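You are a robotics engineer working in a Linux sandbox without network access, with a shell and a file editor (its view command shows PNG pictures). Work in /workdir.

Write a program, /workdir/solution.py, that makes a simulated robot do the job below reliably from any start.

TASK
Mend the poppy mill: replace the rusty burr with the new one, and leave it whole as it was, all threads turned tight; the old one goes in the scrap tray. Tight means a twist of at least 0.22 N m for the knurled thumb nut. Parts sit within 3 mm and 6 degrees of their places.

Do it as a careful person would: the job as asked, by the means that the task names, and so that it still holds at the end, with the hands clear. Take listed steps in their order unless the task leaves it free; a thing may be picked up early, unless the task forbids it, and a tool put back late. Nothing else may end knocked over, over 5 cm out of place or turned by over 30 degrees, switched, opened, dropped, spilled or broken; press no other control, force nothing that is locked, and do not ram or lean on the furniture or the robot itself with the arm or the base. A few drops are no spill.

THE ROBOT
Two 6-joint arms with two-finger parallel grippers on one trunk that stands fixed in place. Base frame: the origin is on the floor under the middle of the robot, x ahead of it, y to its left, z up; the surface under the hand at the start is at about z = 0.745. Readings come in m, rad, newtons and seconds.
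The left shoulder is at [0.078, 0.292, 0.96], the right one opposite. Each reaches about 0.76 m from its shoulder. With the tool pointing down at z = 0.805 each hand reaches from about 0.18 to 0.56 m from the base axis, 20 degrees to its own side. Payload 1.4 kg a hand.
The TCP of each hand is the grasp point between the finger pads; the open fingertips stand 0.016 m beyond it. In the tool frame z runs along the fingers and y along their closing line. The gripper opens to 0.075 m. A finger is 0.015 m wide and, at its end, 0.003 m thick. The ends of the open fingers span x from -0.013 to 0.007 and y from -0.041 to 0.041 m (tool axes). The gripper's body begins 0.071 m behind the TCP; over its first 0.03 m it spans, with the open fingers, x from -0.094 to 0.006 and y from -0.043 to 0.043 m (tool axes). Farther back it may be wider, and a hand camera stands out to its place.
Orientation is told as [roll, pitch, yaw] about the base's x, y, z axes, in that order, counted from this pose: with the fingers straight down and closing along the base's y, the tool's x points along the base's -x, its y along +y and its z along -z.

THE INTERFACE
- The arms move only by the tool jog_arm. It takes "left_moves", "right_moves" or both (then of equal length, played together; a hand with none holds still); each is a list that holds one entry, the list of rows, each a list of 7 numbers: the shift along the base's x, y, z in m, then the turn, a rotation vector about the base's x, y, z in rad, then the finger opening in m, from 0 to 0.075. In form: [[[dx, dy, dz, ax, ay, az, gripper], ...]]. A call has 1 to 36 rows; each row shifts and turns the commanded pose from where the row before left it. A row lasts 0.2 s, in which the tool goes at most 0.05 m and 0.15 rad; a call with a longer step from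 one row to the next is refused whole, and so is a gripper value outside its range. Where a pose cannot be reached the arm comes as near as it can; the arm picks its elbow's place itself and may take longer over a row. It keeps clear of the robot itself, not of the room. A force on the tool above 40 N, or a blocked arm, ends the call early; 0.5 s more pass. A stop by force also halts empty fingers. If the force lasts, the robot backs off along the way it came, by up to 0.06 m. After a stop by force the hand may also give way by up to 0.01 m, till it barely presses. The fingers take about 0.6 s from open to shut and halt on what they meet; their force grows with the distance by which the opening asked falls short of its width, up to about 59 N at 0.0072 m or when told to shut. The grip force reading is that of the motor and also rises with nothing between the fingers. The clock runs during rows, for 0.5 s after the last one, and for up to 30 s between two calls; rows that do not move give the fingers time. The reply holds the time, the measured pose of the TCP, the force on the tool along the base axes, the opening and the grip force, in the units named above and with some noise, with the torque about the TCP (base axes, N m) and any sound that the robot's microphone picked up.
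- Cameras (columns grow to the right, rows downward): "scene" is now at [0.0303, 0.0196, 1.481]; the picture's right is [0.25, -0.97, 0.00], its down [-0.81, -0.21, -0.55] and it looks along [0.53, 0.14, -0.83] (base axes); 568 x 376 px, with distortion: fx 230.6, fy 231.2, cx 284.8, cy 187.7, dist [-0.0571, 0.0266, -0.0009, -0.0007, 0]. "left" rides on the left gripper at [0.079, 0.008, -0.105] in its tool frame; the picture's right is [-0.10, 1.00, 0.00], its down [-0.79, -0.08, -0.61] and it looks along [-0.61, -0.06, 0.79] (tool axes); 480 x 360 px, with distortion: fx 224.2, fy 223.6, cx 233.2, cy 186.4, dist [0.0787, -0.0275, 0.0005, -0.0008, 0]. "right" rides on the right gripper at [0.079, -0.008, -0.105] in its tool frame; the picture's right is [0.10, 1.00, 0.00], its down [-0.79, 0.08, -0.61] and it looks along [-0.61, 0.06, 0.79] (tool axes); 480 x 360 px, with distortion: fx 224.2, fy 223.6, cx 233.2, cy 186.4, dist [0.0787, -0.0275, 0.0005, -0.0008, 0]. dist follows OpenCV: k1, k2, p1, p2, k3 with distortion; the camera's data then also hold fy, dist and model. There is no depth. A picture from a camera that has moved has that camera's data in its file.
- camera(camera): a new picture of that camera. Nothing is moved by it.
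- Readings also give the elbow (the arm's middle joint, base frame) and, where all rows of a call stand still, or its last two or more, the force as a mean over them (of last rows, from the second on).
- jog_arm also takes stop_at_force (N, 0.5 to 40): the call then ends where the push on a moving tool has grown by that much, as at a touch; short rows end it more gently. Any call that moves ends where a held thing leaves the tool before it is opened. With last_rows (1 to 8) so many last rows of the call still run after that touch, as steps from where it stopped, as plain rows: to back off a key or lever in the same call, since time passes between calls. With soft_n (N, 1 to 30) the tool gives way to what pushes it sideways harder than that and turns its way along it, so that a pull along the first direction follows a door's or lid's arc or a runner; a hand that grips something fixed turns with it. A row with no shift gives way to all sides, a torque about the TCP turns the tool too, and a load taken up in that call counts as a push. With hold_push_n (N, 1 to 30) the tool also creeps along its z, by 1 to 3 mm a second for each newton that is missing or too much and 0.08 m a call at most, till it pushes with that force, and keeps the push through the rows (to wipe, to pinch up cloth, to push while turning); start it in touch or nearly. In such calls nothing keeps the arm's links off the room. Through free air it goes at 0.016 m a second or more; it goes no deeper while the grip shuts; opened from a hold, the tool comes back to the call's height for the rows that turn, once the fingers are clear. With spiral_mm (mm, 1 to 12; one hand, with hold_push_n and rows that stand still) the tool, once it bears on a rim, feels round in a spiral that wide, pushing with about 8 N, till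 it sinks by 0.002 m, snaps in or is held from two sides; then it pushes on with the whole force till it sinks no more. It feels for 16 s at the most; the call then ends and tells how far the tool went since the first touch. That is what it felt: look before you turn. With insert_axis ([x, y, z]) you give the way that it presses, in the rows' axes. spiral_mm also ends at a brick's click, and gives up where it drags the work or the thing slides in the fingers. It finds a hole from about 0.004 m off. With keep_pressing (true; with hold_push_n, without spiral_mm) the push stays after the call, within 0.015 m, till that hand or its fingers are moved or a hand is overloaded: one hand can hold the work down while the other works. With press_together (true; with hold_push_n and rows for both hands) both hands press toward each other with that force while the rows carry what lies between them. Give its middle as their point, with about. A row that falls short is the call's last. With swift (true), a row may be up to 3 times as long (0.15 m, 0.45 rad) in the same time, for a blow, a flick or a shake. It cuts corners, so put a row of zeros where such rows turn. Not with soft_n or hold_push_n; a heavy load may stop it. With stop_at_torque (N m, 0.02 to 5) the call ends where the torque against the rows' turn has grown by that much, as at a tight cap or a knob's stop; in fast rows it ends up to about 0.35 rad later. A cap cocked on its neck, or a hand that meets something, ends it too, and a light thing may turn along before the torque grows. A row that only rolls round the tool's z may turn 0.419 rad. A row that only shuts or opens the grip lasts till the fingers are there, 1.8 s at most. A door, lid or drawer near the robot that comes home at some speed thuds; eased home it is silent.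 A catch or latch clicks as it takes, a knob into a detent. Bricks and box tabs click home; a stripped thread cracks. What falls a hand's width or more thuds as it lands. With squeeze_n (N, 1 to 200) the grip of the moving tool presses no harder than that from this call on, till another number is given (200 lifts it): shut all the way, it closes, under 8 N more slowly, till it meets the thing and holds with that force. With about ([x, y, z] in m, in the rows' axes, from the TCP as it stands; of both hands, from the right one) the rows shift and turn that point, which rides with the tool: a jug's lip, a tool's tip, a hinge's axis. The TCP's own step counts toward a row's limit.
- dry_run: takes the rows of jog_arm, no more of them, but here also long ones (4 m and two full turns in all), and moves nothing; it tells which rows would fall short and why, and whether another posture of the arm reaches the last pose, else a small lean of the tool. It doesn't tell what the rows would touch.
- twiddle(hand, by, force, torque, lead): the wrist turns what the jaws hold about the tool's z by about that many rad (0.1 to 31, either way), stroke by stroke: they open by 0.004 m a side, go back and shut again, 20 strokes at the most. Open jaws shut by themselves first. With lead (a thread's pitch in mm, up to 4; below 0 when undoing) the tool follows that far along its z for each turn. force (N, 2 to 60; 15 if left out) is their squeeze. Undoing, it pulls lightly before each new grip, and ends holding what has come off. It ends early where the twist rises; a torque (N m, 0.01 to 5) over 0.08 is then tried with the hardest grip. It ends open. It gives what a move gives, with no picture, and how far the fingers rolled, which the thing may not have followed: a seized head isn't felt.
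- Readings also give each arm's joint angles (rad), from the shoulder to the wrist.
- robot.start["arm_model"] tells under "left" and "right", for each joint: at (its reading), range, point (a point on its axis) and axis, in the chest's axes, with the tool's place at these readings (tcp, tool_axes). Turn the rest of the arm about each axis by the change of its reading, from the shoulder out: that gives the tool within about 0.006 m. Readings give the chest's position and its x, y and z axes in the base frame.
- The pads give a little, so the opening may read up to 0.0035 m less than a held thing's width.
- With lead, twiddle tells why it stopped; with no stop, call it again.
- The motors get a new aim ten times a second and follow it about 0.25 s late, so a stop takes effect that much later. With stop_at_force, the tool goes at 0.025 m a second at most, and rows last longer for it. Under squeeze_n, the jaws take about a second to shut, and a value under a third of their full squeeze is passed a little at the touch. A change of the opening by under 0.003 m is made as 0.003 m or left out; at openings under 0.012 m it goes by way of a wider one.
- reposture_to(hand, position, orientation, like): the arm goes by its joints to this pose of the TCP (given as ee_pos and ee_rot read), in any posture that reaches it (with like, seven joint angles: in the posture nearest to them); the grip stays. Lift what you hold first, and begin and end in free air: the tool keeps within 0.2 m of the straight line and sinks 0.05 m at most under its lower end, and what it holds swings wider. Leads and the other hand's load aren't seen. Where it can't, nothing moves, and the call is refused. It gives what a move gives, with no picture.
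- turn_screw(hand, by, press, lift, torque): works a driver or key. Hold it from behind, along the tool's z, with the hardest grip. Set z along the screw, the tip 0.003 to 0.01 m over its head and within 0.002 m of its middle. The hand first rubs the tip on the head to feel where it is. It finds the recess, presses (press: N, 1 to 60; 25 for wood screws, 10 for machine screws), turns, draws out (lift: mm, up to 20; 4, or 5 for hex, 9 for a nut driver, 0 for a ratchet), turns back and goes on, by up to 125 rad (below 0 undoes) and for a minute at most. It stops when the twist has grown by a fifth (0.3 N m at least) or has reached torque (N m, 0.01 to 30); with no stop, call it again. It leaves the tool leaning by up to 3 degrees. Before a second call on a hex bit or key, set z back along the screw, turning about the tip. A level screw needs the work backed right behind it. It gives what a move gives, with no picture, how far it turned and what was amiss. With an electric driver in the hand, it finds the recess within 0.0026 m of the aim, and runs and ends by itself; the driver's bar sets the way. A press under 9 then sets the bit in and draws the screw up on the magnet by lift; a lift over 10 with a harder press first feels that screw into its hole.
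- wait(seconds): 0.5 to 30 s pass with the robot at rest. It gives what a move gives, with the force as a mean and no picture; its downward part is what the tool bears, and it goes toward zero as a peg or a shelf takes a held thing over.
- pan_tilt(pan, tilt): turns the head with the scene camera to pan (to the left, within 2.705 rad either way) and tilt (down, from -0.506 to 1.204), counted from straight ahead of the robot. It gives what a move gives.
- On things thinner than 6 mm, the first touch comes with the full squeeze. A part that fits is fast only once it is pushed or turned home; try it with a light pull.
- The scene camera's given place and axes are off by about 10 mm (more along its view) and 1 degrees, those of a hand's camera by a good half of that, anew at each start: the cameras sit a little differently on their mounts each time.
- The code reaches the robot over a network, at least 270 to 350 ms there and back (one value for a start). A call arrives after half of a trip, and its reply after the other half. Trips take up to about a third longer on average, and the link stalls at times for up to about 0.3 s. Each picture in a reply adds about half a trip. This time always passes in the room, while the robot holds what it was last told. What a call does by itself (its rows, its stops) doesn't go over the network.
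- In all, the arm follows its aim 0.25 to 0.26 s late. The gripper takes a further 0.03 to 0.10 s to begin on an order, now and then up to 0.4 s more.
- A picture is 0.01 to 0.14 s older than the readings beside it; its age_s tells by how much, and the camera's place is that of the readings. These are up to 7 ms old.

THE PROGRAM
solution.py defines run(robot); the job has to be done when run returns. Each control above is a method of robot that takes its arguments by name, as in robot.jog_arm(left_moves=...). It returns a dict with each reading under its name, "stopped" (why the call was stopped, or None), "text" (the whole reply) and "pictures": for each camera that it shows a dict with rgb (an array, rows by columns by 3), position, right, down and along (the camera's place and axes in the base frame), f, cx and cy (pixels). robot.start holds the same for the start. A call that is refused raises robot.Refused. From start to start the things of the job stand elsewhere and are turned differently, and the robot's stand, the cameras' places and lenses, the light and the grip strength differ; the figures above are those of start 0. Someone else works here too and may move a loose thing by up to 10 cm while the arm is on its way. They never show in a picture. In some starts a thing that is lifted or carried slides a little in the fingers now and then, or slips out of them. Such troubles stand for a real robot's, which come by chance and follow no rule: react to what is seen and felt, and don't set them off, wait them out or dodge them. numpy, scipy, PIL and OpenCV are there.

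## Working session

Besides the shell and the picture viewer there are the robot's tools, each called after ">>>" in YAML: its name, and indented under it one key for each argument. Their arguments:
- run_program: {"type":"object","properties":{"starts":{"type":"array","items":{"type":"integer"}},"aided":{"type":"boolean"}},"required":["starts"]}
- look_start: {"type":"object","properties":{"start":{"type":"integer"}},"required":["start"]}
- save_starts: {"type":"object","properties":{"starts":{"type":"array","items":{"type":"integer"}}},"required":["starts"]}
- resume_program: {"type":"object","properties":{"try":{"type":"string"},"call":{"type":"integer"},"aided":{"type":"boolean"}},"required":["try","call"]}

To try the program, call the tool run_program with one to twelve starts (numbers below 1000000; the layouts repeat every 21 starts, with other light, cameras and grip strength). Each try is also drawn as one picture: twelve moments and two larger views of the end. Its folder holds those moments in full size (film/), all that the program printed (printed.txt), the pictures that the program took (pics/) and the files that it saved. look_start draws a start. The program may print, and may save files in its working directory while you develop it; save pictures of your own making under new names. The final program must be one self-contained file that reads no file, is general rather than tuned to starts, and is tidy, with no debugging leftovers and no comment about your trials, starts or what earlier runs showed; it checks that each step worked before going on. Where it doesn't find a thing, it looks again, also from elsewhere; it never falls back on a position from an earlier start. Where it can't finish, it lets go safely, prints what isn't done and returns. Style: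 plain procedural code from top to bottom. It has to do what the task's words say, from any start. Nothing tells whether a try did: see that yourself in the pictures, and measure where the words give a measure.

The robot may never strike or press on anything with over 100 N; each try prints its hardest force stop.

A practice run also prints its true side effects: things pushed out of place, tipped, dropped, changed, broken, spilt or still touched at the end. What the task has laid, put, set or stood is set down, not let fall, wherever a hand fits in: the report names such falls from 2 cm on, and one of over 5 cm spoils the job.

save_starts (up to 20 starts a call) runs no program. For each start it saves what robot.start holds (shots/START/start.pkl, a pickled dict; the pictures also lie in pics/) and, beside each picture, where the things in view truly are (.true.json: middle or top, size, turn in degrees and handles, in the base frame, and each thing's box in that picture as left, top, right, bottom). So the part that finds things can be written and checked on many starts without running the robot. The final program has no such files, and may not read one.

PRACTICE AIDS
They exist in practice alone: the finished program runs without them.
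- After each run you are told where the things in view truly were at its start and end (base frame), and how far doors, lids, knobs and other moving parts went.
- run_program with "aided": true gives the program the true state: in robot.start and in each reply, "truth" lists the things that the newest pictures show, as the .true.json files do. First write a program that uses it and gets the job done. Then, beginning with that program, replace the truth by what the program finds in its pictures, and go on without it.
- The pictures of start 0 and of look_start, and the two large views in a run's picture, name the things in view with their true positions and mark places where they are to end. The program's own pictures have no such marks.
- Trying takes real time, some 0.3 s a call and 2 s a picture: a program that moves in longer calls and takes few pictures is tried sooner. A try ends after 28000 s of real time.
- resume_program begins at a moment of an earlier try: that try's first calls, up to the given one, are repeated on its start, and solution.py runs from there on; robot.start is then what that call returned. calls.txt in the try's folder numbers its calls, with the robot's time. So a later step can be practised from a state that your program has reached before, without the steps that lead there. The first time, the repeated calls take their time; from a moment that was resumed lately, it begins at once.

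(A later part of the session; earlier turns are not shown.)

>>> run_program:
  starts: [25,27,28,31,33,34,35,36,37,38,39,40]
  aided: true

```text
start 25: the program ran to its end; ended at 894 s after 499 calls; force stops 0; side effects: none; picture: runs/041_start25/film.png
truly, at the start (base frame, m): poppy mill foot middle [0.456, 0.07, 0.821], turned -70.0 degrees; new burr middle [0.541, 0.294, 0.757], turned -143.0 degrees; dark runner middle [0.456, 0.07, 0.809], turned -70.0 degrees; brass hopper middle [0.456, 0.07, 0.837], turned -70.0 degrees; mill crank middle [0.468, 0.038, 0.868], turned -70.0 degrees; thrust collar middle [0.456, 0.07, 0.867], turned -70.0 degrees; knurled thumb nut middle [0.456, 0.07, 0.88], turned -70.0 degrees; axle cap middle [0.456, 0.07, 0.896], turned -70.0 degrees; rusty burr middle [0.456, 0.07, 0.793], turned -70.0 degrees; scrap top [0.506, -0.124, 0.749], turned -77.0 degrees; scrap tray middle [0.506, -0.124, 0.756], turned -77.0 degrees; spares board middle [0.52, 0.3, 0.75], turned -89.0 degrees
truly, at the end (base frame, m): poppy mill foot middle [0.456, 0.07, 0.821], turned -70.0 degrees; new burr middle [0.456, 0.07, 0.793], turned 110.0 degrees; dark runner middle [0.456, 0.07, 0.809], turned -67.0 degrees; brass hopper middle [0.456, 0.07, 0.837], turned -67.0 degrees; mill crank middle [0.468, 0.039, 0.868], turned -69.0 degrees; thrust collar middle [0.456, 0.07, 0.867], turned -66.0 degrees; knurled thumb nut middle [0.456, 0.07, 0.88], turned -75.0 degrees; axle cap middle [0.456, 0.07, 0.896], turned -68.0 degrees; rusty burr middle [0.507, -0.125, 0.755], turned -121.0 degrees; scrap top [0.506, -0.124, 0.749], turned -77.0 degrees; serviette middle [0.544, -0.413, 0.766], its own corners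 [[0.512, -0.391, 0.746], [0.52, -0.498, 0.746], [0.634, -0.413, 0.757], [0.534, -0.316, 0.746]], 22% lying open; spares board middle [0.52, 0.3, 0.75], turned -89.0 degrees; blue shorts middle [0.589, 0.625, 0.78], its own corners (two of the hem, then the upper outer ends) [[0.548, 0.633, 0.746], [0.56, 0.534, 0.746], [0.671, 0.524, 0.75], [0.702, 0.653, 0.748]], the middle of its top edge [0.618, 0.561, 0.746], 18% lying open
499 The mill is mended and the rusty burr is in the scrap tray.
calls 499 t 894.2 real 2207

start 27: the program ran to its end; ended at 947 s after 577 calls; force stops 0; side effects: none; picture: runs/041_start27/film.png
truly, at the start (base frame, m): poppy mill foot middle [0.473, 0.162, 0.821], turned -121.0 degrees; new burr middle [0.507, 0.335, 0.757], turned 135.0 degrees; dark runner middle [0.473, 0.162, 0.809], turned -121.0 degrees; brass hopper middle [0.473, 0.162, 0.837], turned -121.0 degrees; mill crank middle [0.456, 0.134, 0.868], turned -121.0 degrees; thrust collar middle [0.473, 0.162, 0.867], turned -121.0 degrees; knurled thumb nut middle [0.473, 0.162, 0.88], turned -121.0 degrees; axle cap middle [0.473, 0.162, 0.896], turned -121.0 degrees; rusty burr middle [0.473, 0.162, 0.793], turned -121.0 degrees; scrap top [0.501, -0.065, 0.749], turned -74.0 degrees; spares board middle [0.522, 0.337, 0.75], turned -89.0 degrees; scrap tray middle [0.501, -0.065, 0.756], turned -74.0 degrees
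truly, at the end (base frame, m): poppy mill foot middle [0.473, 0.162, 0.821], turned -121.0 degrees; new burr middle [0.473, 0.162, 0.793], turned 59.0 degrees; dark runner middle [0.473, 0.162, 0.809], turned -120.0 degrees; brass hopper middle [0.473, 0.162, 0.837], turned -120.0 degrees; mill crank middle [0.455, 0.134, 0.868], turned -123.0 degrees; thrust collar middle [0.474, 0.162, 0.867], turned -133.0 degrees; knurled thumb nut middle [0.473, 0.162, 0.88], turned -120.0 degrees; axle cap middle [0.473, 0.162, 0.896], turned -118.0 degrees; rusty burr middle [0.502, -0.064, 0.755], turned -175.0 degrees; scrap top [0.501, -0.065, 0.749], turned -74.0 degrees; spares board middle [0.522, 0.337, 0.75], turned -89.0 degrees; serviette middle [0.544, -0.363, 0.766], its own corners [[0.512, -0.341, 0.746], [0.52, -0.448, 0.746], [0.634, -0.363, 0.757], [0.534, -0.266, 0.746]], 22% lying open
577 The mill is mended and the rusty burr is in the scrap tray.
calls 577 t 946.7 real 2365

start 28: the program ran to its end; ended at 886 s after 473 calls; force stops 0; side effects: none; picture: runs/041_start28/film.png
truly, at the start (base frame, m): poppy mill foot middle [0.38, 0.061, 0.821], turned -102.0 degrees; new burr middle [0.552, 0.265, 0.757], turned 34.0 degrees; dark runner middle [0.38, 0.061, 0.809], turned -102.0 degrees; brass hopper middle [0.38, 0.061, 0.837], turned -102.0 degrees; mill crank middle [0.373, 0.029, 0.868], turned -102.0 degrees; thrust collar middle [0.38, 0.061, 0.867], turned -102.0 degrees; knurled thumb nut middle [0.38, 0.061, 0.88], turned -102.0 degrees; axle cap middle [0.38, 0.061, 0.896], turned -102.0 degrees; rusty burr middle [0.38, 0.061, 0.793], turned -102.0 degrees; scrap top [0.545, -0.127, 0.749], turned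 -98.0 degrees; spares board middle [0.528, 0.271, 0.75], turned -113.0 degrees; scrap tray middle [0.545, -0.127, 0.756], turned -98.0 degrees
truly, at the end (base frame, m): poppy mill foot middle [0.38, 0.061, 0.821], turned -102.0 degrees; new burr middle [0.379, 0.061, 0.793], turned -102.0 degrees; dark runner middle [0.38, 0.062, 0.809], turned -100.0 degrees; brass hopper middle [0.38, 0.061, 0.837], turned -100.0 degrees; mill crank middle [0.373, 0.029, 0.868], turned -102.0 degrees; thrust collar middle [0.38, 0.061, 0.867], turned -105.0 degrees; knurled thumb nut middle [0.38, 0.061, 0.88], turned -2.0 degrees; axle cap middle [0.38, 0.061, 0.896], turned -105.0 degrees; rusty burr middle [0.547, -0.131, 0.755], turned 169.0 degrees; scrap top [0.545, -0.127, 0.749], turned -98.0 degrees; serviette middle [0.544, -0.413, 0.766], its own corners [[0.512, -0.391, 0.746], [0.52, -0.498, 0.746], [0.634, -0.413, 0.757], [0.534, -0.316, 0.746]], 22% lying open; spares board middle [0.528, 0.271, 0.75], turned -113.0 degrees
473 The mill is mended and the rusty burr is in the scrap tray.
calls 473 t 885.9 real 2071

start 31: the program ran to its end; ended at 844 s after 502 calls; force stops 0; side effects: none; picture: runs/041_start31/film.png
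truly, at the start (base frame, m): poppy mill foot middle [0.479, 0.128, 0.821], turned -87.0 degrees; new burr middle [0.593, 0.325, 0.757], turned -95.0 degrees; dark runner middle [0.479, 0.128, 0.809], turned -87.0 degrees; brass hopper middle [0.479, 0.128, 0.837], turned -87.0 degrees; mill crank middle [0.481, 0.095, 0.868], turned -87.0 degrees; thrust collar middle [0.479, 0.128, 0.867], turned -87.0 degrees; knurled thumb nut middle [0.479, 0.128, 0.88], turned -87.0 degrees; axle cap middle [0.479, 0.128, 0.896], turned -87.0 degrees; rusty burr middle [0.479, 0.128, 0.793], turned -87.0 degrees; scrap top [0.615, -0.152, 0.749], turned -63.0 degrees; spares board middle [0.593, 0.325, 0.75], turned -95.0 degrees; scrap tray middle [0.615, -0.152, 0.756], turned -63.0 degrees
truly, at the end (base frame, m): poppy mill foot middle [0.479, 0.128, 0.821], turned -87.0 degrees; new burr middle [0.479, 0.128, 0.793], turned -87.0 degrees; dark runner middle [0.479, 0.129, 0.809], turned -84.0 degrees; brass hopper middle [0.479, 0.129, 0.837], turned -81.0 degrees; mill crank middle [0.483, 0.096, 0.868], turned -83.0 degrees; thrust collar middle [0.479, 0.129, 0.867], turned -90.0 degrees; knurled thumb nut middle [0.479, 0.128, 0.88], turned -73.0 degrees; axle cap middle [0.479, 0.128, 0.896], turned -87.0 degrees; rusty burr middle [0.616, -0.157, 0.755], turned 179.0 degrees; scrap top [0.616, -0.156, 0.749], turned -63.0 degrees; serviette middle [0.594, -0.413, 0.766], its own corners [[0.562, -0.391, 0.746], [0.57, -0.498, 0.746], [0.684, -0.413, 0.757], [0.584, -0.316, 0.746]], 22% lying open; spares board middle [0.593, 0.325, 0.75], turned -95.0 degrees
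502 The mill is mended and the rusty burr is in the scrap tray.
calls 502 t 844.1 real 2018

start 33: the program ran to its end; ended at 562 s after 273 calls; force stops 0; side effects: none; picture: runs/041_start33/film.png
truly, at the start (base frame, m): poppy mill foot middle [0.44, -0.034, 0.821], turned -52.0 degrees; new burr middle [0.54, 0.156, 0.757], turned -119.0 degrees; dark runner middle [0.44, -0.034, 0.809], turned -52.0 degrees; brass hopper middle [0.44, -0.034, 0.837], turned -52.0 degrees; mill crank middle [0.461, -0.06, 0.868], turned -52.0 degrees; thrust collar middle [0.44, -0.034, 0.867], turned -52.0 degrees; knurled thumb nut middle [0.44, -0.034, 0.88], turned -52.0 degrees; axle cap middle [0.44, -0.034, 0.896], turned -52.0 degrees; rusty burr middle [0.44, -0.034, 0.793], turned -52.0 degrees; scrap top [0.558, -0.236, 0.749], turned -73.0 degrees; scrap tray middle [0.558, -0.236, 0.756], turned -73.0 degrees; spares board middle [0.527, 0.182, 0.75], turned -99.0 degrees
truly, at the end (base frame, m): poppy mill foot middle [0.44, -0.034, 0.821], turned -52.0 degrees; new burr middle [0.54, 0.156, 0.757], turned -119.0 degrees; dark runner middle [0.262, 0.229, 0.755], turned -45.0 degrees; brass hopper middle [0.328, 0.158, 0.769], turned 2.0 degrees; mill crank middle [0.362, 0.159, 0.8], turned 2.0 degrees; thrust collar middle [0.289, 0.078, 0.751], turned -64.0 degrees; knurled thumb nut middle [0.315, 0.0, 0.752], turned 21.0 degrees; axle cap middle [0.35, 0.061, 0.753], turned -67.0 degrees; rusty burr middle [0.285, -0.165, 0.751], turned -86.0 degrees; scrap top [0.558, -0.236, 0.749], turned -73.0 degrees; serviette middle [0.544, -0.513, 0.766], its own corners [[0.512, -0.491, 0.746], [0.52, -0.598, 0.746],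 [0.634, -0.513, 0.757], [0.534, -0.416, 0.746]], 22% lying open; blue shorts middle [0.589, 0.525, 0.78], its own corners (two of the hem, then the upper outer ends) [[0.548, 0.533, 0.746], [0.56, 0.434, 0.746], [0.671, 0.424, 0.75], [0.702, 0.553, 0.748]], the middle of its top edge [0.618, 0.461, 0.746], 18% lying open
212 Trouble: the right arm was stopped.
223 Trouble: the right arm was stopped.
234 Trouble: the right arm was stopped.
245 Trouble: the right arm was stopped.
256 Trouble: the right arm was stopped.
267 Trouble: the right arm was stopped.
267 Not done: putting the rusty burr in the scrap tray, putting on the new burr, putting on the runner, putting on the hopper, putting on the collar, putting on the nut, turning the nut tight, putting on the cap, checking the mill.
calls 273 t 561.5 real 1145

start 34: the program ran to its end; ended at 890 s after 504 calls; force stops 0; side effects: none; picture: runs/041_start34/film.png
truly, at the start (base frame, m): poppy mill foot middle [0.439, 0.184, 0.821], turned -108.0 degrees; dark runner middle [0.439, 0.184, 0.809], turned -108.0 degrees; brass hopper middle [0.439, 0.184, 0.837], turned -108.0 degrees; mill crank middle [0.428, 0.152, 0.868], turned -108.0 degrees; thrust collar middle [0.439, 0.184, 0.867], turned -108.0 degrees; knurled thumb nut middle [0.439, 0.184, 0.88], turned -108.0 degrees; axle cap middle [0.439, 0.184, 0.896], turned -108.0 degrees; rusty burr middle [0.439, 0.184, 0.793], turned -108.0 degrees; scrap top [0.605, -0.048, 0.749], turned -88.0 degrees; serviette middle [0.594, -0.313, 0.766], its own corners [[0.562, -0.291, 0.746], [0.571, -0.397, 0.746], [0.684, -0.313, 0.757], [0.584, -0.216, 0.746]], 22% lying open; scrap tray middle [0.605, -0.048, 0.756], turned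 -88.0 degrees
truly, at the end (base frame, m): poppy mill foot middle [0.439, 0.184, 0.821], turned -108.0 degrees; new burr middle [0.438, 0.184, 0.793], turned -108.0 degrees; dark runner middle [0.438, 0.184, 0.809], turned -108.0 degrees; brass hopper middle [0.438, 0.184, 0.837], turned -110.0 degrees; mill crank middle [0.426, 0.153, 0.868], turned -112.0 degrees; thrust collar middle [0.439, 0.184, 0.867], turned -115.0 degrees; knurled thumb nut middle [0.439, 0.184, 0.88], turned -95.0 degrees; axle cap middle [0.439, 0.184, 0.896], turned -107.0 degrees; rusty burr middle [0.606, -0.049, 0.755], turned 142.0 degrees; scrap top [0.605, -0.048, 0.749], turned -88.0 degrees; spares board middle [0.601, 0.443, 0.75], turned -92.0 degrees
504 The mill is mended and the rusty burr is in the scrap tray.
calls 504 t 889.8 real 2067

start 35: the program ran to its end; ended at 871 s after 496 calls; force stops 0; side effects: none; picture: runs/041_start35/film.png
truly, at the start (base frame, m): poppy mill foot middle [0.49, 0.185, 0.821], turned -61.0 degrees; new burr middle [0.492, 0.394, 0.757], turned -36.0 degrees; dark runner middle [0.49, 0.184, 0.809], turned -61.0 degrees; brass hopper middle [0.49, 0.184, 0.837], turned -61.0 degrees; mill crank middle [0.506, 0.155, 0.868], turned -61.0 degrees; thrust collar middle [0.49, 0.185, 0.867], turned -61.0 degrees; knurled thumb nut middle [0.49, 0.185, 0.88], turned -61.0 degrees; axle cap middle [0.49, 0.185, 0.896], turned -61.0 degrees; rusty burr middle [0.49, 0.185, 0.793], turned -61.0 degrees; scrap top [0.543, -0.052, 0.749], turned -106.0 degrees; serviette middle [0.544, -0.313, 0.766], its own corners [[0.512, -0.291, 0.746], [0.521, -0.397, 0.746], [0.634, -0.313, 0.757], [0.534, -0.216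, 0.746]], 22% lying open; scrap tray middle [0.543, -0.052, 0.756], turned -106.0 degrees; spares board middle [0.516, 0.388, 0.75], turned -88.0 degrees
truly, at the end (base frame, m): poppy mill foot middle [0.49, 0.185, 0.821], turned -61.0 degrees; new burr middle [0.489, 0.185, 0.793], turned -61.0 degrees; dark runner middle [0.49, 0.185, 0.809], turned -61.0 degrees; brass hopper middle [0.49, 0.185, 0.837], turned -61.0 degrees; mill crank middle [0.505, 0.155, 0.868], turned -63.0 degrees; thrust collar middle [0.49, 0.185, 0.867], turned -73.0 degrees; knurled thumb nut middle [0.49, 0.185, 0.88], turned -49.0 degrees; axle cap middle [0.49, 0.185, 0.896], turned -58.0 degrees; rusty burr middle [0.546, -0.054, 0.755], turned -118.0 degrees; scrap top [0.543, -0.052, 0.749], turned -106.0 degrees; spares board middle [0.516, 0.388, 0.75], turned -88.0 degrees; serviette middle [0.544, -0.313, 0.766], its own corners [[0.512, -0.291, 0.746], [0.521, -0.397, 0.746], [0.634, -0.313, 0.757], [0.534, -0.216, 0.746]], 22% lying open
496 The mill is mended and the rusty burr is in the scrap tray.
calls 496 t 871.0 real 2079

start 36: the program ran to its end; ended at 923 s after 542 calls; force stops 0; side effects: none; picture: runs/041_start36/film.png
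truly, at the start (base frame, m): poppy mill foot middle [0.47, 0.065, 0.821], turned -33.0 degrees; new burr middle [0.503, 0.317, 0.757], turned 102.0 degrees; dark runner middle [0.47, 0.065, 0.809], turned -33.0 degrees; brass hopper middle [0.47, 0.065, 0.837], turned -33.0 degrees; mill crank middle [0.498, 0.046, 0.868], turned -33.0 degrees; thrust collar middle [0.47, 0.065, 0.867], turned -33.0 degrees; knurled thumb nut middle [0.47, 0.065, 0.88], turned -33.0 degrees; axle cap middle [0.47, 0.065, 0.896], turned -33.0 degrees; rusty burr middle [0.47, 0.065, 0.793], turned -33.0 degrees; scrap top [0.544, -0.132, 0.749], turned -89.0 degrees; scrap tray middle [0.544, -0.132, 0.756], turned -89.0 degrees; spares board middle [0.52, 0.341, 0.75], turned -80.0 degrees
truly, at the end (base frame, m): poppy mill foot middle [0.47, 0.065, 0.821], turned -33.0 degrees; new burr middle [0.47, 0.065, 0.793], turned 146.0 degrees; dark runner middle [0.47, 0.065, 0.809], turned -33.0 degrees; brass hopper middle [0.469, 0.065, 0.837], turned -33.0 degrees; mill crank middle [0.497, 0.046, 0.868], turned -36.0 degrees; thrust collar middle [0.47, 0.065, 0.867], turned -37.0 degrees; knurled thumb nut middle [0.47, 0.065, 0.88], turned -23.0 degrees; axle cap middle [0.47, 0.065, 0.896], turned -35.0 degrees; rusty burr middle [0.546, -0.132, 0.755], turned -103.0 degrees; scrap top [0.544, -0.132, 0.749], turned -89.0 degrees; serviette middle [0.544, -0.413, 0.766], its own corners [[0.512, -0.391, 0.746], [0.52, -0.498, 0.746], [0.634, -0.413, 0.757], [0.534, -0.316, 0.746]], 22% lying open; spares board middle [0.519, 0.341, 0.75], turned -81.0 degrees
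542 The mill is mended and the rusty burr is in the scrap tray.
calls 542 t 922.4 real 2296

start 37: the program ran to its end; ended at 986 s after 538 calls; force stops 0; side effects: none; picture: runs/041_start37/film.png
truly, at the start (base frame, m): poppy mill foot middle [0.453, 0.112, 0.821], turned -82.0 degrees; new burr middle [0.519, 0.317, 0.757], turned 3.0 degrees; dark runner middle [0.453, 0.112, 0.809], turned -82.0 degrees; brass hopper middle [0.453, 0.112, 0.837], turned -82.0 degrees; mill crank middle [0.457, 0.079, 0.868], turned -82.0 degrees; thrust collar middle [0.453, 0.112, 0.867], turned -82.0 degrees; knurled thumb nut middle [0.453, 0.112, 0.88], turned -82.0 degrees; axle cap middle [0.453, 0.112, 0.896], turned -82.0 degrees; rusty burr middle [0.453, 0.112, 0.793], turned -82.0 degrees; scrap top [0.5, -0.057, 0.749], turned -77.0 degrees; scrap tray middle [0.5, -0.057, 0.756], turned -77.0 degrees; spares board middle [0.517, 0.33, 0.75], turned -100.0 degrees
truly, at the end (base frame, m): poppy mill foot middle [0.453, 0.112, 0.821], turned -82.0 degrees; new burr middle [0.452, 0.113, 0.793], turned -81.0 degrees; dark runner middle [0.452, 0.113, 0.809], turned -78.0 degrees; brass hopper middle [0.452, 0.113, 0.837], turned -76.0 degrees; mill crank middle [0.459, 0.08, 0.868], turned -78.0 degrees; thrust collar middle [0.453, 0.113, 0.867], turned -93.0 degrees; knurled thumb nut middle [0.453, 0.112, 0.88], turned -94.0 degrees; axle cap middle [0.453, 0.112, 0.896], turned -83.0 degrees; rusty burr middle [0.502, -0.056, 0.755], turned -127.0 degrees; scrap top [0.5, -0.057, 0.749], turned -77.0 degrees; serviette middle [0.544, -0.413, 0.766], its own corners [[0.512, -0.391, 0.746], [0.52, -0.498, 0.746],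 [0.634, -0.413, 0.757], [0.534, -0.316, 0.746]], 22% lying open; spares board middle [0.517, 0.33, 0.75], turned -100.0 degrees; blue shorts middle [0.589, 0.625, 0.78], its own corners (two of the hem, then the upper outer ends) [[0.548, 0.633, 0.746], [0.56, 0.534, 0.746], [0.671, 0.524, 0.75], [0.702, 0.653, 0.748]], the middle of its top edge [0.618, 0.561, 0.746], 18% lying open
142 Trouble: the runner slipped out of the fingers.
159 Trouble: the runner slipped out of the fingers.
243 Trouble: the new burr slipped out of the fingers.
538 The mill is mended and the rusty burr is in the scrap tray.
calls 538 t 986.0 real 2188

start 38: the program ran to its end; ended at 1828 s after 1065 calls; force stops 0; side effects: none; picture: runs/041_start38/film.png
truly, at the start (base frame, m): poppy mill foot middle [0.522, 0.173, 0.821], turned -101.0 degrees; new burr middle [0.563, 0.379, 0.757], turned -42.0 degrees; dark runner middle [0.522, 0.173, 0.809], turned -101.0 degrees; brass hopper middle [0.522, 0.173, 0.837], turned -101.0 degrees; mill crank middle [0.516, 0.14, 0.868], turned -101.0 degrees; thrust collar middle [0.522, 0.173, 0.867], turned -101.0 degrees; knurled thumb nut middle [0.522, 0.173, 0.88], turned -101.0 degrees; axle cap middle [0.522, 0.173, 0.896], turned -101.0 degrees; rusty burr middle [0.522, 0.173, 0.793], turned -101.0 degrees; scrap top [0.564, -0.051, 0.749], turned -115.0 degrees; serviette middle [0.594, -0.363, 0.766], its own corners [[0.562, -0.341, 0.746], [0.571, -0.447, 0.746], [0.684, -0.363, 0.757], [0.584, -0.266, 0.746]], 22% lying open; scrap tray middle [0.564, -0.051, 0.756], turned -115.0 degrees
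truly, at the end (base frame, m): poppy mill foot middle [0.522, 0.173, 0.821], turned -101.0 degrees; new burr middle [0.522, 0.174, 0.793], turned -101.0 degrees; dark runner middle [0.522, 0.174, 0.809], turned -101.0 degrees; brass hopper middle [0.522, 0.174, 0.837], turned -103.0 degrees; mill crank middle [0.514, 0.141, 0.868], turned -103.0 degrees; thrust collar middle [0.523, 0.173, 0.868], turned 74.0 degrees; knurled thumb nut middle [0.522, 0.173, 0.88], turned -60.0 degrees; axle cap middle [0.405, 0.205, 0.753], turned -115.0 degrees; rusty burr middle [0.566, -0.052, 0.755], turned -167.0 degrees; scrap top [0.564, -0.051, 0.749], turned -115.0 degrees; spares board middle [0.576, 0.382, 0.75], turned -58.0 degrees; serviette middle [0.594, -0.363, 0.766], its own corners [[0.562, -0.341, 0.746], [0.571, -0.447, 0.746], [0.684, -0.363, 0.757], [0.584, -0.266, 0.746]], 22% lying open
409 Trouble: the nut slipped out of the fingers.
467 Trouble: the nut is not between the fingers.
655 Trouble: the nut does not get tight.
756 Trouble: the nut does not get tight.
857 Trouble: the nut does not get tight.
958 Trouble: the nut does not get tight.
1059 Trouble: the nut does not get tight.
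1059 Not done: turning the nut tight, putting on the cap, checking the mill.
calls 1065 t 1827.6 real 4417

start 39: the program ran to its end; ended at 853 s after 505 calls; force stops 0; side effects: none; picture: runs/041_start39/film.png
truly, at the start (base frame, m): poppy mill foot middle [0.442, 0.155, 0.821], turned -100.0 degrees; new burr middle [0.526, 0.353, 0.757], turned -96.0 degrees; dark runner middle [0.442, 0.154, 0.809], turned -100.0 degrees; brass hopper middle [0.442, 0.154, 0.837], turned -100.0 degrees; mill crank middle [0.436, 0.122, 0.868], turned -100.0 degrees; thrust collar middle [0.442, 0.154, 0.867], turned -100.0 degrees; knurled thumb nut middle [0.442, 0.155, 0.88], turned -100.0 degrees; axle cap middle [0.442, 0.155, 0.896], turned -100.0 degrees; rusty burr middle [0.442, 0.154, 0.793], turned -100.0 degrees; scrap top [0.51, -0.009, 0.749], turned -84.0 degrees; serviette middle [0.544, -0.363, 0.766], its own corners [[0.512, -0.341, 0.746], [0.521, -0.447, 0.746], [0.634, -0.363, 0.757], [0.534, -0.266, 0.746]], 22% lying open; scrap tray middle [0.51, -0.009, 0.756], turned -84.0 degrees; spares board middle [0.523, 0.33, 0.75], turned -95.0 degrees
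truly, at the end (base frame, m): poppy mill foot middle [0.442, 0.155, 0.821], turned -101.0 degrees; new burr middle [0.441, 0.154, 0.793], turned -101.0 degrees; dark runner middle [0.441, 0.155, 0.809], turned -101.0 degrees; brass hopper middle [0.441, 0.155, 0.837], turned -103.0 degrees; mill crank middle [0.433, 0.122, 0.868], turned -105.0 degrees; thrust collar middle [0.442, 0.155, 0.867], turned -106.0 degrees; knurled thumb nut middle [0.442, 0.155, 0.88], turned -93.0 degrees; axle cap middle [0.442, 0.155, 0.896], turned -99.0 degrees; rusty burr middle [0.51, -0.009, 0.755], turned -156.0 degrees; scrap top [0.51, -0.009, 0.749], turned -84.0 degrees; spares board middle [0.523, 0.33, 0.75], turned -95.0 degrees; serviette middle [0.544, -0.363, 0.766], its own corners [[0.512, -0.341, 0.746], [0.521, -0.447, 0.746], [0.634, -0.363, 0.757], [0.534, -0.266, 0.746]], 22% lying open
505 The mill is mended and the rusty burr is in the scrap tray.
calls 505 t 852.4 real 2006

start 40: the program ran to its end; ended at 987 s after 543 calls; force stops 0; side effects: none; picture: runs/041_start40/film.png
truly, at the start (base frame, m): poppy mill foot middle [0.466, 0.15, 0.821], turned -126.0 degrees; new burr middle [0.552, 0.376, 0.757], turned -95.0 degrees; dark runner middle [0.466, 0.15, 0.809], turned -126.0 degrees; brass hopper middle [0.466, 0.15, 0.837], turned -126.0 degrees; mill crank middle [0.446, 0.123, 0.868], turned -126.0 degrees; thrust collar middle [0.466, 0.15, 0.867], turned -126.0 degrees; knurled thumb nut middle [0.466, 0.15, 0.88], turned -126.0 degrees; axle cap middle [0.466, 0.15, 0.896], turned -126.0 degrees; rusty burr middle [0.466, 0.15, 0.793], turned -126.0 degrees; scrap top [0.533, -0.072, 0.749], turned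 -78.0 degrees; scrap tray middle [0.533, -0.072, 0.756], turned -78.0 degrees; spares board middle [0.552, 0.376, 0.75], turned -95.0 degrees
truly, at the end (base frame, m): poppy mill foot middle [0.466, 0.15, 0.821], turned -126.0 degrees; new burr middle [0.465, 0.15, 0.793], turned -127.0 degrees; dark runner middle [0.466, 0.15, 0.809], turned -125.0 degrees; brass hopper middle [0.466, 0.15, 0.837], turned -124.0 degrees; mill crank middle [0.446, 0.123, 0.868], turned -126.0 degrees; thrust collar middle [0.466, 0.15, 0.867], turned -132.0 degrees; knurled thumb nut middle [0.466, 0.15, 0.88], turned -115.0 degrees; axle cap middle [0.466, 0.15, 0.896], turned -122.0 degrees; rusty burr middle [0.535, -0.075, 0.755], turned 172.0 degrees; scrap top [0.534, -0.072, 0.749], turned -78.0 degrees; serviette middle [0.544, -0.363, 0.766], its own corners [[0.512, -0.341, 0.746], [0.52, -0.448, 0.746], [0.634, -0.363, 0.757], [0.534, -0.266, 0.746]], 22% lying open; spares board middle [0.552, 0.376, 0.75], turned -95.0 degrees
195 Trouble: the rusty burr slipped out of the fingers.
257 Trouble: the new burr slipped out of the fingers.
543 The mill is mended and the rusty burr is in the scrap tray.
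calls 543 t 986.5 real 2302
```

```bash
cd /workdir; awk '$1>=192 && $1<=224' runs/041_start33/log.txt | cut -c1-330
```

```text
192 359 creep [0. 6. 0. 0. -12. 0.] p=[3. 0.8 55.4] yaw=72 w=75.1
193 360 creep [0. 7. 0. 0. -15. 0.] p=[1.9 -1.2 56.9] yaw=72 w=75.1
194 361 creep [0. 7. 0. 5. 0. 0.] p=[-0.2 0. 51.8] yaw=72 w=75.1
195 362 creep [0. -4. 0. 0. 0. 0.] p=[-0.5 0.3 52.1] yaw=72 w=75.1
196 363 creep [0. -3. 0. -0. -0. 0.] p=[-0.3 0.3 52.3] yaw=72 w=75.1
196 363 nudge miss [-0.3 0.3 -1.2]
197 365 fingers 0.0 p=[1.2 -0.1 52.4] yaw=72 w=52.6
197 365 grasp True w=52.6
197 365 > loosen rusty burr
198 366 drive push -4 p=[-0.2 -0.6 63.5] yaw=72 w=52.6 miss [0.6 -1.7 5.7] z=53.2 F=-4.6
199 370 drive p=[-0. -0.1 163.4] yaw=72 w=52.6 miss [-0.1 -0.3 -7.9] z=153.1 
200 371 drive push -3 p=[1.6 -0.5 169.6] yaw=71 w=52.6 miss [1.6 -0.8 -1.8] z=159.2 F=-5.2
201 371 held True share=0.91 n=67 d=[0.5 1.6 1.1][0. -0. 0.] hold [-4.6 0.1 8.1] lean -21.0
201 371 mill True share=1.00 n=59 d=[0.8 -0.1 -5.3][-0. -0.1 0.] sweep=0.93 | rusty burr [2.8 -1.9 171.2] yaw=-54.6 tilt=[-0.1 0.6] ERR=[0.8 -0.9 0.2] true -53,1
201 371 > set_down left [260. -160. 0.] 0.655
202 375 drive p=[-167.5 -126.2 26.2] yaw=37 w=52.6 miss [-2.7 -0.8 5.] z=17.0 
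203 377 drive push 2.5 p=[-163.1 -128.9 15.5] yaw=38 w=52.6 miss [1.3 -2.3 4.7] z=6.2 F=3.1
204 378 drive push 7 p=[-162.6 -128.5 15.] yaw=38 w=52.6 miss [0.5 0.4 -0.5] z=5.7 F=4.4
205 378 spy rusty burr [-161.5 -127.6 11.7] yaw=-88.1 tilt=[-0. 0.6] ERR=[-5.5 4.4 5.7] true -86,1 mill yaw -52.0
206 380 fingers 0.0 p=[-162.9 -128.7 15.7] yaw=38 w=52.6
207 382 fingers 0.075 p=[-159.4 -131.2 20.1] yaw=38 w=74.5
208 383 drive p=[-159.6 -130.2 42.8] yaw=38 w=74.5 miss [-0.1 1. -7.8] 
208 383 > find_on_table left rusty burr
209 383 table True share=0.91 n=81 d=[0.9 0.5 1.3][-0. 0. -0.] sweep=0.80 | rusty burr [-160.8 -127.2 6.] yaw=-88.1 ERR=[-5.8 3.8 -0.] true -86,0
209 383 === step 7
209 383 > scrap_rusty_burr
210 389 drive p=[-178.6 508.2 223.3] yaw=35 w=74.5 miss [5.1 2.7 3.3] 
210 389 > calibrate right rusty burr 0.090 
211 392 !! right hand out of reach, approached as far as the arm can: row 11 (row 11: the arm would meet the robot's body; short by 0.009 m and 0.035 rad)
212 394 EXC Trouble('the right arm was stopped')
212 394 EXC Trouble('the right arm was stopped')
212 PRINT Trouble: the right arm was stopped.
212 394 > recover
212 394 > empty_hand left
213 395 fingers 0.0745 p=[-178.6 508. 223.1] yaw=34 w=74.5
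214 396 drive p=[-183.3 505.9 220.4] yaw=35 w=74.5 miss [0.4 0.5 0.4] 
215 402 > empty_hand right
216 403 fingers 0.0751 p=[-203.3 -163. 120.9] yaw=34 w=75.1
217 406 drive p=[-186. -437.4 216.1] yaw=-35 w=75.1 miss [-2.2 -2.8 -3.9] 
218 411 > find_mill
219 415 drive p=[-81.4 89.9 217.9] yaw=-43 w=74.5 miss [-2.9 -1.9 -2.1] 
219 415 > find_on_table left mill
220 415 mill True share=0.88 n=168 d=[1.2 -0.7 0.5][-0. -0.3 -0.] sweep=0.96 | 
220 415 > scrap_rusty_burr
221 419 drive p=[-185.2 506.4 220.2] yaw=35 w=74.5 miss [-1.5 0.9 0.2] 
221 419 > calibrate right rusty burr 0.090 
222 422 !! right hand out of reach, approached as far as the arm can: row 11 (row 11: the arm would meet the robot's body; short by 0.007 m and 0.035 rad)
223 424 EXC Trouble('the right arm was stopped')
223 424 EXC Trouble('the right arm was stopped')
223 PRINT Trouble: the right arm was stopped.
223 424 > recover
223 424 > empty_hand left
224 425 fingers 0.0745 p=[-185.3 506.3 220.] yaw=35 w=74.5
```

```bash
cd /workdir && awk '$1>=372 && $1<=480' runs/041_start38/log.txt | grep -v -e creep | cut -c1-200
```

```text
373 633 fingers 0.0 p=[-117.3 91.6 10.5] yaw=92 w=21.6
373 633 grasp True w=21.6
374 635 drive p=[-118.9 91.2 23.3] yaw=92 w=21.6 miss [-1.5 -0.4 -2.1] z=12.8 
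374 635 > thread_on collar 1.627
375 638 drive p=[-1.7 22.3 187.7] yaw=93 w=21.6 miss [-0.3 -2.3 16.2] z=177.1 
376 638 held True share=0.80 n=41 d=[0.1 -0.7 -1.][0. -0. 0.] hold [-4.5 -0. 10.5] lean -20.3
376 638 mill True share=0.91 n=186 d=[-1.6 -1.1 -0.2][-0.1 0.2 -0.] sweep=0.86 | collar [-0.7 22.9 182.5] yaw=-2.9 tilt=[-2. 0.1] ERR=[-0.7 -1.1 1.5] true -106,2
377 640 drive p=[2.5 1.3 175.5] yaw=93 w=21.6 miss [2.5 1.9 4.] z=164.0 
378 640 held True share=0.66 n=41 d=[-0. -0. -0.][-0. -0. -0.] hold [-4.5 -0. 10.5] lean -20.3
378 640 mill True share=1.00 n=103 d=[-0.5 -0.2 3.][-0.1 -0.2 0.1] sweep=0.89 | collar [1.4 1.6 167.] yaw=-2.7 tilt=[-0.1 0.] ERR=[0.4 -1.4 2.] true -105,1
383 646 nudge miss [-0.1 -0.1 1.5]
384 648 drive push 2.5 p=[-1.7 -0.1 162.] yaw=93 w=21.6 miss [-0.2 0.5 5.4] z=150.5 F=4.0
385 650 drive push 2.5 p=[-2.1 -0.5 161.9] yaw=93 w=21.6 miss [0.4 -0.5 7.] z=150.4 F=5.6
386 652 drive push -1 p=[-1.1 -0.9 166.] yaw=93 w=21.6 miss [0.3 -0.4 -3.3] z=154.5 F=-0.7
387 652 held True share=0.76 n=41 d=[0. 0. 0.][-0. -0. 0.] hold [-4.5 -0. 10.5] lean -20.3
387 652 mill True share=1.00 n=105 d=[1.5 0.7 -2.3][-0. -0.1 -0.] sweep=0.89 | collar [-2.9 -1.6 163.3] yaw=-2.6 tilt=[1.5 1.3] ERR=[0.1 -0.6 1.3] true -106,1
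391 657 nudge miss [-0.4 0.2 -1.7]
392 659 drive push 2.5 p=[0.3 0. 153.1] yaw=94 w=21.6 miss [1.5 0.2 -3.6] z=141.6 F=1.8
392 659 > slide_home collar 0.116
393 661 drive p=[-0.2 -1.3 131.1] yaw=93 w=21.6 miss [-0.1 -0.7 -4.1] z=119.6 
394 662 drive push 3 p=[0.5 -0.1 128.] yaw=93 w=21.6 miss [0.4 0.6 0.2] z=116.6 F=3.6
395 664 drive push 8 p=[0.3 0.9 127.3] yaw=94 w=21.6 miss [-0.2 1. -0.7] z=115.9 F=6.8
396 664 spy collar [0.3 1.5 121.9] yaw=-2.4 tilt=[0.2 -0.2] ERR=[0.3 0.5 -0.1] true -106,1 mill yaw -101.0
397 665 fingers 0.0 p=[0.7 -0.2 128.] yaw=94 w=21.6
398 666 fingers 0.046 p=[0.8 -0.4 128.4] yaw=94 w=45.5
399 668 drive p=[-1.6 -0.2 151.1] yaw=93 w=45.5 miss [-1.6 -0.2 -6.9] 
400 668 mill True share=0.89 n=176 d=[0. -0.1 0.5][-0.5 0.1 -0.] sweep=0.84 | 
400 668 === step 12
400 668 > put_on nut
400 668 > fetch nut 1.679 -0.349
400 668 > pick_up left nut 
401 672 drive p=[-178. -6.9 42.2] yaw=72 w=74.6 miss [-1. -0.2 -1.8] 
401 672 > find_on_table left nut
402 672 table True share=0.95 n=66 d=[-3.5 0.4 1.1][0.1 -0. -0.] sweep=0.61 | nut [-180.1 -6.6 7.] yaw=-15.4 ERR=[0.9 -2.6 -0.] true -22,0
402 672 > reach_down left [335. 182. 12.] 0.005
403 674 drive p=[-178.1 -6.5 15.8] yaw=72 w=56.5 miss [-1.3 0.4 -1.2] 
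403 674 nudge miss [-1.4 0.4 -1.2]
406 678 fingers 0.0 p=[-179.9 -5.6 12.] yaw=72 w=35.0
406 678 grasp True w=35.0
407 679 drive p=[-181.9 -4.8 23.8] yaw=72 w=35.0 miss [-1.8 0.7 -2.9] z=11.8 
407 679 > thread_on nut 1.679
408 682 !! heard: thud | stopped in row 7 (left hand): the held thing left the tool; the commanded pose is now the measured one
409 684 EXC Trouble('the nut slipped out of the fingers')
409 684 EXC Trouble('the nut slipped out of the fingers')
409 PRINT Trouble: the nut slipped out of the fingers.
409 684 > recover
409 684 > empty_hand left
410 685 fingers 0.062 p=[-128.3 0.8 198.2] yaw=81 w=61.6
411 688 drive p=[-276.1 283.2 222.4] yaw=34 w=74.8 miss [-0.4 1.3 2.4] 
412 693 > empty_hand right
413 694 fingers 0.0748 p=[-280.3 -654.9 222.6] yaw=-34 w=74.8
414 696 drive p=[-275. -660.2 217.7] yaw=-34 w=74.8 miss [0.6 -2.1 -2.3] 
415 701 > find_mill
416 704 drive p=[-108.3 43.9 219.8] yaw=-14 w=74.8 miss [-1.1 -1.5 -0.2] 
416 704 > find_on_table left mill
417 704 mill True share=0.79 n=190 d=[0.2 -0.7 0.3][-0.2 0.1 0.] sweep=0.81 | 
417 704 yaw 0.35258482802997937 hopper [0. 0. 91.5] yaw=-100.5 ERR=[0. -1. -0.5] true -101,0
417 704 > find_fallen nut
418 707 drive p=[-235.3 60.4 211.9] yaw=-19 w=74.8 miss [0.1 1.3 1.9] 
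419 707 table True share=0.90 n=71 d=[14.6 -41.5 0.5][-0. -0. -0.] sweep=0.94 | nut [-114.4 -41.6 7.] yaw=-7.0 ERR=[0.6 -0.6 -0.] true 146,180
420 710 drive p=[-277.3 282.9 219.6] yaw=35 w=74.8 miss [-1.6 0.9 -0.4] 
420 710 > put_on nut
420 710 > fetch nut 1.627 -0.349
420 710 > pick_up left nut 
421 714 drive p=[-117. -42. 43.1] yaw=85 w=74.8 miss [-2.6 -0.4 -0.9] 
421 714 > find_on_table left nut
422 714 table True share=0.79 n=66 d=[0.8 -3.4 -0.7][0. 0. 0.] sweep=0.80 | nut [-113.7 -44.7 7.] yaw=-7.0 ERR=[1.3 -3.7 -0.] true 146,180
422 714 > reach_down left [402. 143. 12.] 0.005
423 716 drive p=[-110.2 -45.5 17.9] yaw=86 w=56.8 miss [0.8 -0.3 0.9] 
423 716 nudge miss [0.8 -0.3 0.9]
426 719 fingers 0.0 p=[-113.5 -44.3 11.3] yaw=86 w=34.8
426 719 grasp True w=34.8
427 721 drive p=[-116.7 -43.6 20.8] yaw=86 w=34.8 miss [-2.9 0.6 -5.] z=9.5 
427 721 > thread_on nut 1.627
428 724 drive p=[0.5 34.3 185.4] yaw=93 w=34.8 miss [2.3 2.1 13.2] z=174.2 
429 724 held True share=0.78 n=50 d=[0.1 0.6 -1.9][-0. 0. 0.] hold [-4.6 -0. 12.3] lean -19.9
429 724 mill True share=0.72 n=196 d=[-1.2 1.4 -0.6][-0.3 0.1 -0.1] sweep=0.88 | nut [1.3 31.4 179.8] yaw=0.7 tilt=[-1.7 -0.4] ERR=[0.3 -1.6 -1.2] true 153,177
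430 727 drive p=[0.3 -0.4 173.8] yaw=93 w=34.8 miss [0.3 -0.2 0.7] z=160.7 
431 727 held True share=0.72 n=50 d=[0. -0. -0.][-0. 0. -0.] hold [-4.6 -0. 12.3] lean -19.9
431 727 mill True share=1.00 n=86 d=[-0.6 -2.7 0.8][-0.1 0. 0.1] sweep=0.90 | nut [-0.1 2.3 167.] yaw=0.1 tilt=[-0.1 0.] ERR=[-0.1 -1.7 -1.] true 153,179
436 733 nudge miss [-0.1 -0.3 1.4]
437 735 drive push 2.5 p=[-0.5 0.2 163.5] yaw=93 w=34.8 miss [1. 0.7 4.8] z=150.3 F=3.0
438 737 drive push 2.5 p=[-0.6 -0.2 163.4] yaw=93 w=34.8 miss [0.7 -0.5 7.] z=150.3 F=3.2
439 738 drive push -1 p=[-0.4 -0.1 163.5] yaw=93 w=34.8 miss [-0.4 0. -7.] z=150.4 F=-3.5
440 738 held True share=0.78 n=50 d=[0. -0. -0.][0. 0. -0.] hold [-4.6 -0. 12.3] lean -19.9
440 738 mill True share=1.00 n=80 d=[0.9 0.6 -0.7][0.1 -0.1 0.] sweep=0.90 | nut [-1.5 -0.7 158.3] yaw=0.1 tilt=[1.4 1.2] ERR=[0.5 -1.7 -0.7] true 153,179
441 740 drive p=[-1.3 -0.3 163.8] yaw=93 w=34.8 miss [-1.2 -0.2 -7.3] z=150.7 
444 743 nudge miss [0. -0.1 0.7]
445 745 drive push 2.5 p=[-0.7 0. 164.2] yaw=93 w=34.8 miss [0.3 0.1 5.5] z=151.0 F=3.6
446 747 drive push 2.5 p=[-0.3 0. 164.3] yaw=93 w=34.8 miss [1.2 -0. 7.2] z=151.2 F=2.6
447 749 drive push -1 p=[-1.2 0.1 164.] yaw=93 w=34.8 miss [-1.4 0. -6.5] z=150.9 F=-2.4
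448 749 held True share=0.74 n=50 d=[0. -0. -0.][0. 0. -0.] hold [-4.6 -0. 12.3] lean -19.9
448 749 mill True share=1.00 n=79 d=[0.4 0.2 -0.2][0. -0. 0.] sweep=0.90 | nut [-1.8 -0.4 158.3] yaw=0.4 tilt=[1.6 0.9] ERR=[0.2 -1.4 -0.7] true 153,179
449 751 drive p=[-0.7 -0.5 164.3] yaw=93 w=34.8 miss [-2.4 -0.3 -6.9] z=151.1 
453 755 nudge miss [0.3 0.3 0.5]
454 758 drive push 2.5 p=[0.4 -0.2 159.9] yaw=93 w=34.8 miss [-0.6 -0.5 1.2] z=146.8 F=1.1
454 758 > slide_home nut 0.136
455 760 drive push 3 p=[-0.3 -0.7 140.2] yaw=93 w=34.8 miss [-0.3 -0.5 -8.4] z=127.1 F=3.3
456 761 drive push 8 p=[-0.1 0.2 139.4] yaw=93 w=34.8 miss [0.2 0.9 -0.9] z=126.2 F=5.6
457 761 spy nut [-0.2 0.4 133.2] yaw=0.3 tilt=[0.9 -0.1] ERR=[-0.2 -0.6 -1.8] true 153,179 mill yaw -101.0
458 762 fingers 0.0 p=[0.7 -0.5 140.3] yaw=93 w=34.8
459 764 fingers 0.057 p=[0.4 -0.8 140.3] yaw=93 w=56.8
460 765 drive p=[-1.8 1.1 166.6] yaw=93 w=56.8 miss [-1.8 1.1 -9.3] 
461 765 mill True share=0.87 n=164 d=[0.4 0.8 -0.][0.2 -0. 0.] sweep=0.87 | 
461 765 === step 13
461 765 > screw_down
462 770 drive p=[-0.7 1.1 163.1] yaw=-14 w=74.8 miss [-0.7 1.1 -6.9] 
463 770 mill True share=0.74 n=173 d=[0.4 -1.4 0.5][-0.3 -0. 0.] sweep=0.66 | 
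464 772 drive p=[0.2 0.1 145.5] yaw=-14 w=61.8 miss [0.2 0.1 -0.5] 
465 774 fingers 0.062 p=[0.6 0.4 145.6] yaw=-14 w=61.8
466 775 drive p=[0.2 1. 148.2] yaw=46 w=61.8 miss [0.2 1. 2.2] 
467 777 fingers 0.0 p=[1.3 2. 149.7] yaw=46 w=14.7
467 777 EXC Trouble('the nut is not between the fingers')
467 PRINT Trouble: the nut is not between the fingers.
467 777 > recover
467 777 > empty_hand left
468 778 fingers 0.062 p=[1.6 2.2 149.8] yaw=46 w=61.8
469 782 drive p=[-272.9 281.2 221.] yaw=34 w=74.8 miss [2.7 -0.7 1.] 
470 788 > empty_hand right
471 788 fingers 0.0748 p=[-269. -666.1 218.7] yaw=-35 w=74.8
472 790 drive p=[-276.2 -656.8 220.7] yaw=-34 w=74.8 miss [-0.6 1.3 0.7] 
473 795 > find_mill
474 798 drive p=[-107.7 44.6 220.3] yaw=-14 w=74.8 miss [-0.5 -0.7 0.3] 
474 798 > find_on_table left mill
475 798 mill True share=0.68 n=211 d=[-0.1 0.6 -0.2][0.1 0. -0.] sweep=0.81 | 
475 798 yaw 0.3217509338054163 hopper [0. 0. 91.5] yaw=-100.3 ERR=[0. -1. -0.5] true -101,0
475 798 > screw_down
476 801 drive p=[-0.8 1. 171.] yaw=-14 w=74.8 miss [-0.8 1. 1.] 
477 801 mill True share=0.75 n=171 d=[0.1 -1. 0.][-0.2 0.1 0.] sweep=0.68 | 
478 804 drive p=[0.1 1. 147.5] yaw=-14 w=61.8 miss [0.1 1. 1.5] 
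479 805 fingers 0.062 p=[0.6 1.4 147.5] yaw=-14 w=61.8
480 807 drive p=[-1. 0.7 146.9] yaw=46 w=61.8 miss [-1. 0.7 0.9] 
```

```bash
cd /workdir && cat slips.py; for r in 034 037 041; do python slips.py $r | cut -c1-200; done; ls runs | tr '\n' ' ' | cut -c1-2500
```

```text
"""where slipped parts came to lie"""
import sys,glob,re,dev,numpy as np,hooks
for f in sorted(glob.glob(f'runs/{sys.argv[1]}*')):
    ev=[(int(m[1]),m[2]) for m in re.finditer(r'^(\d+) Trouble: the (.*) slipped',open(f+'/printed.txt').read(),re.M)]
    if not ev: continue
    R=dev.records(f); n0=R[0][1].get('n0',0)
    for n,name in ev:
        r=R[n-n0][2]; hand='left' if 'left_moves' in R[n-n0][1] else 'right'
        s=f"{f[5:]} {n} {name} hand={(np.array(r[hand+'_ee_pos'])*1000-[0,0,745]).round()} "+' | '.join(l for l in r['text'].split('\n') if l.startswith(('heard','stopped')) or 'left the' in l)[:200]
        for k,kw,r2 in R[n-n0:]:
            T={t['name']:t for t in r2.get('truth',[])} if r2.get('pictures') else {}
            if hooks.TRUE[name] in T:
                t=T[hooks.TRUE[name]]; s+=f"\n      true {(np.array(t['centre'])*1000-[0,0,745]).round()} tilt {t['tilt']}"; break
        print(s)
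034_start13 276 runner hand=[258.  53. 202.] stopped in row 5 (left hand): the held thing left the tool; the commanded pose is now the measured one
      true [257.  70.  10.] tilt 0
034_start16 144 runner hand=[452. 111. 157.] stopped in row 7 (left hand): the held thing left the tool; the commanded pose is now the measured one
      true [453. 113.  64.] tilt 0
034_start16 162 runner hand=[454. 114. 183.] stopped in row 10 (left hand): the held thing left the tool; the commanded pose is now the measured one
      true [452. 112.  64.] tilt 0
034_start17 276 new burr hand=[556. 388. 202.] stopped in row 8 (left hand): the held thing left the tool; the commanded pose is now the measured one
      true [572. 358.  12.] tilt 0
034_start17 343 new burr hand=[395. 462.  37.] stopped in row 16 (left hand): the held thing left the tool; the commanded pose is now the measured one
      true [388. 467.   6.] tilt 0
034_start2 116 hopper hand=[308. 127. 156.] stopped in row 6 (left hand): the held thing left the tool; the commanded pose is now the measured one
      true [310. 132.  92.] tilt 0
034_start3 225 new burr hand=[293. 113. 174.] stopped in row 4 (left hand): the held thing left the tool; the commanded pose is now the measured one
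      true [298. 116.   6.] tilt 0
037_start29 170 runner hand=[ 237. -468.  234.] 
      true [450.  21.  64.] tilt 0
037_start29 451 nut hand=[ 229. -455.  231.] 
      true [308.  45.   7.] tilt 0
037_start3 285 hopper hand=[ 224. -468.  228.] 
      true [270. 317.  33.] tilt 34
041_start37 142 runner hand=[ 238. -469.  234.] 
      true [452. 112.  64.] tilt 0
041_start37 159 runner hand=[ 241. -469.  234.] 
      true [285. 106.  10.] tilt 0
041_start37 243 new burr hand=[ 244. -463.  231.] 
      true [379. 449.   6.] tilt 0
041_start38 409 nut hand=[ 238. -468.  232.] 
      true [407. 132.   7.] tilt 180
041_start40 195 rusty burr hand=[293. -72. 186.] 
      true [296. -68.   6.] tilt 0
041_start40 257 new burr hand=[ 243. -451.  230.] 
      true [542. 374.  12.] tilt 0
002_start1 003_start0 004_start0 005_start0 006_start0 006_start7 007_start0 008_start0 009_start0 010_start0 011_start0 012_start0 013_start0 014_start0 015_start0 016_start0 017_start0 018_start0 019_start0 020_start0 021_start0 022_start0 023_start0 023_start12 024_start0 024_start12 024_start2 025_start0 026_start0 027_start0 028_start0 029_start0 030_start0 031_start0 032_start0 033_start1 033_start12 033_start15 033_start17 033_start2 033_start3 033_start4 033_start5 033_start6 033_start7 033_start8 033_start9 034_start10 034_start11 034_start12 034_start13 034_start14 034_start15 034_start16 034_start17 034_start2 034_start3 034_start6 034_start7 035_start12 035_start17 036_start12 036_start17 037_start11 037_start12 037_start18 037_start19 037_start2 037_start21 037_start22 037_start25 037_start26 037_start29 037_start3 037_start30 038_start25 039_start25 040_start3 041_start25 041_start27 041_start28 041_start31 041_start33 041_start34 041_start35 041_start36 041_start37 041_start38 041_start39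 041_start40 
```

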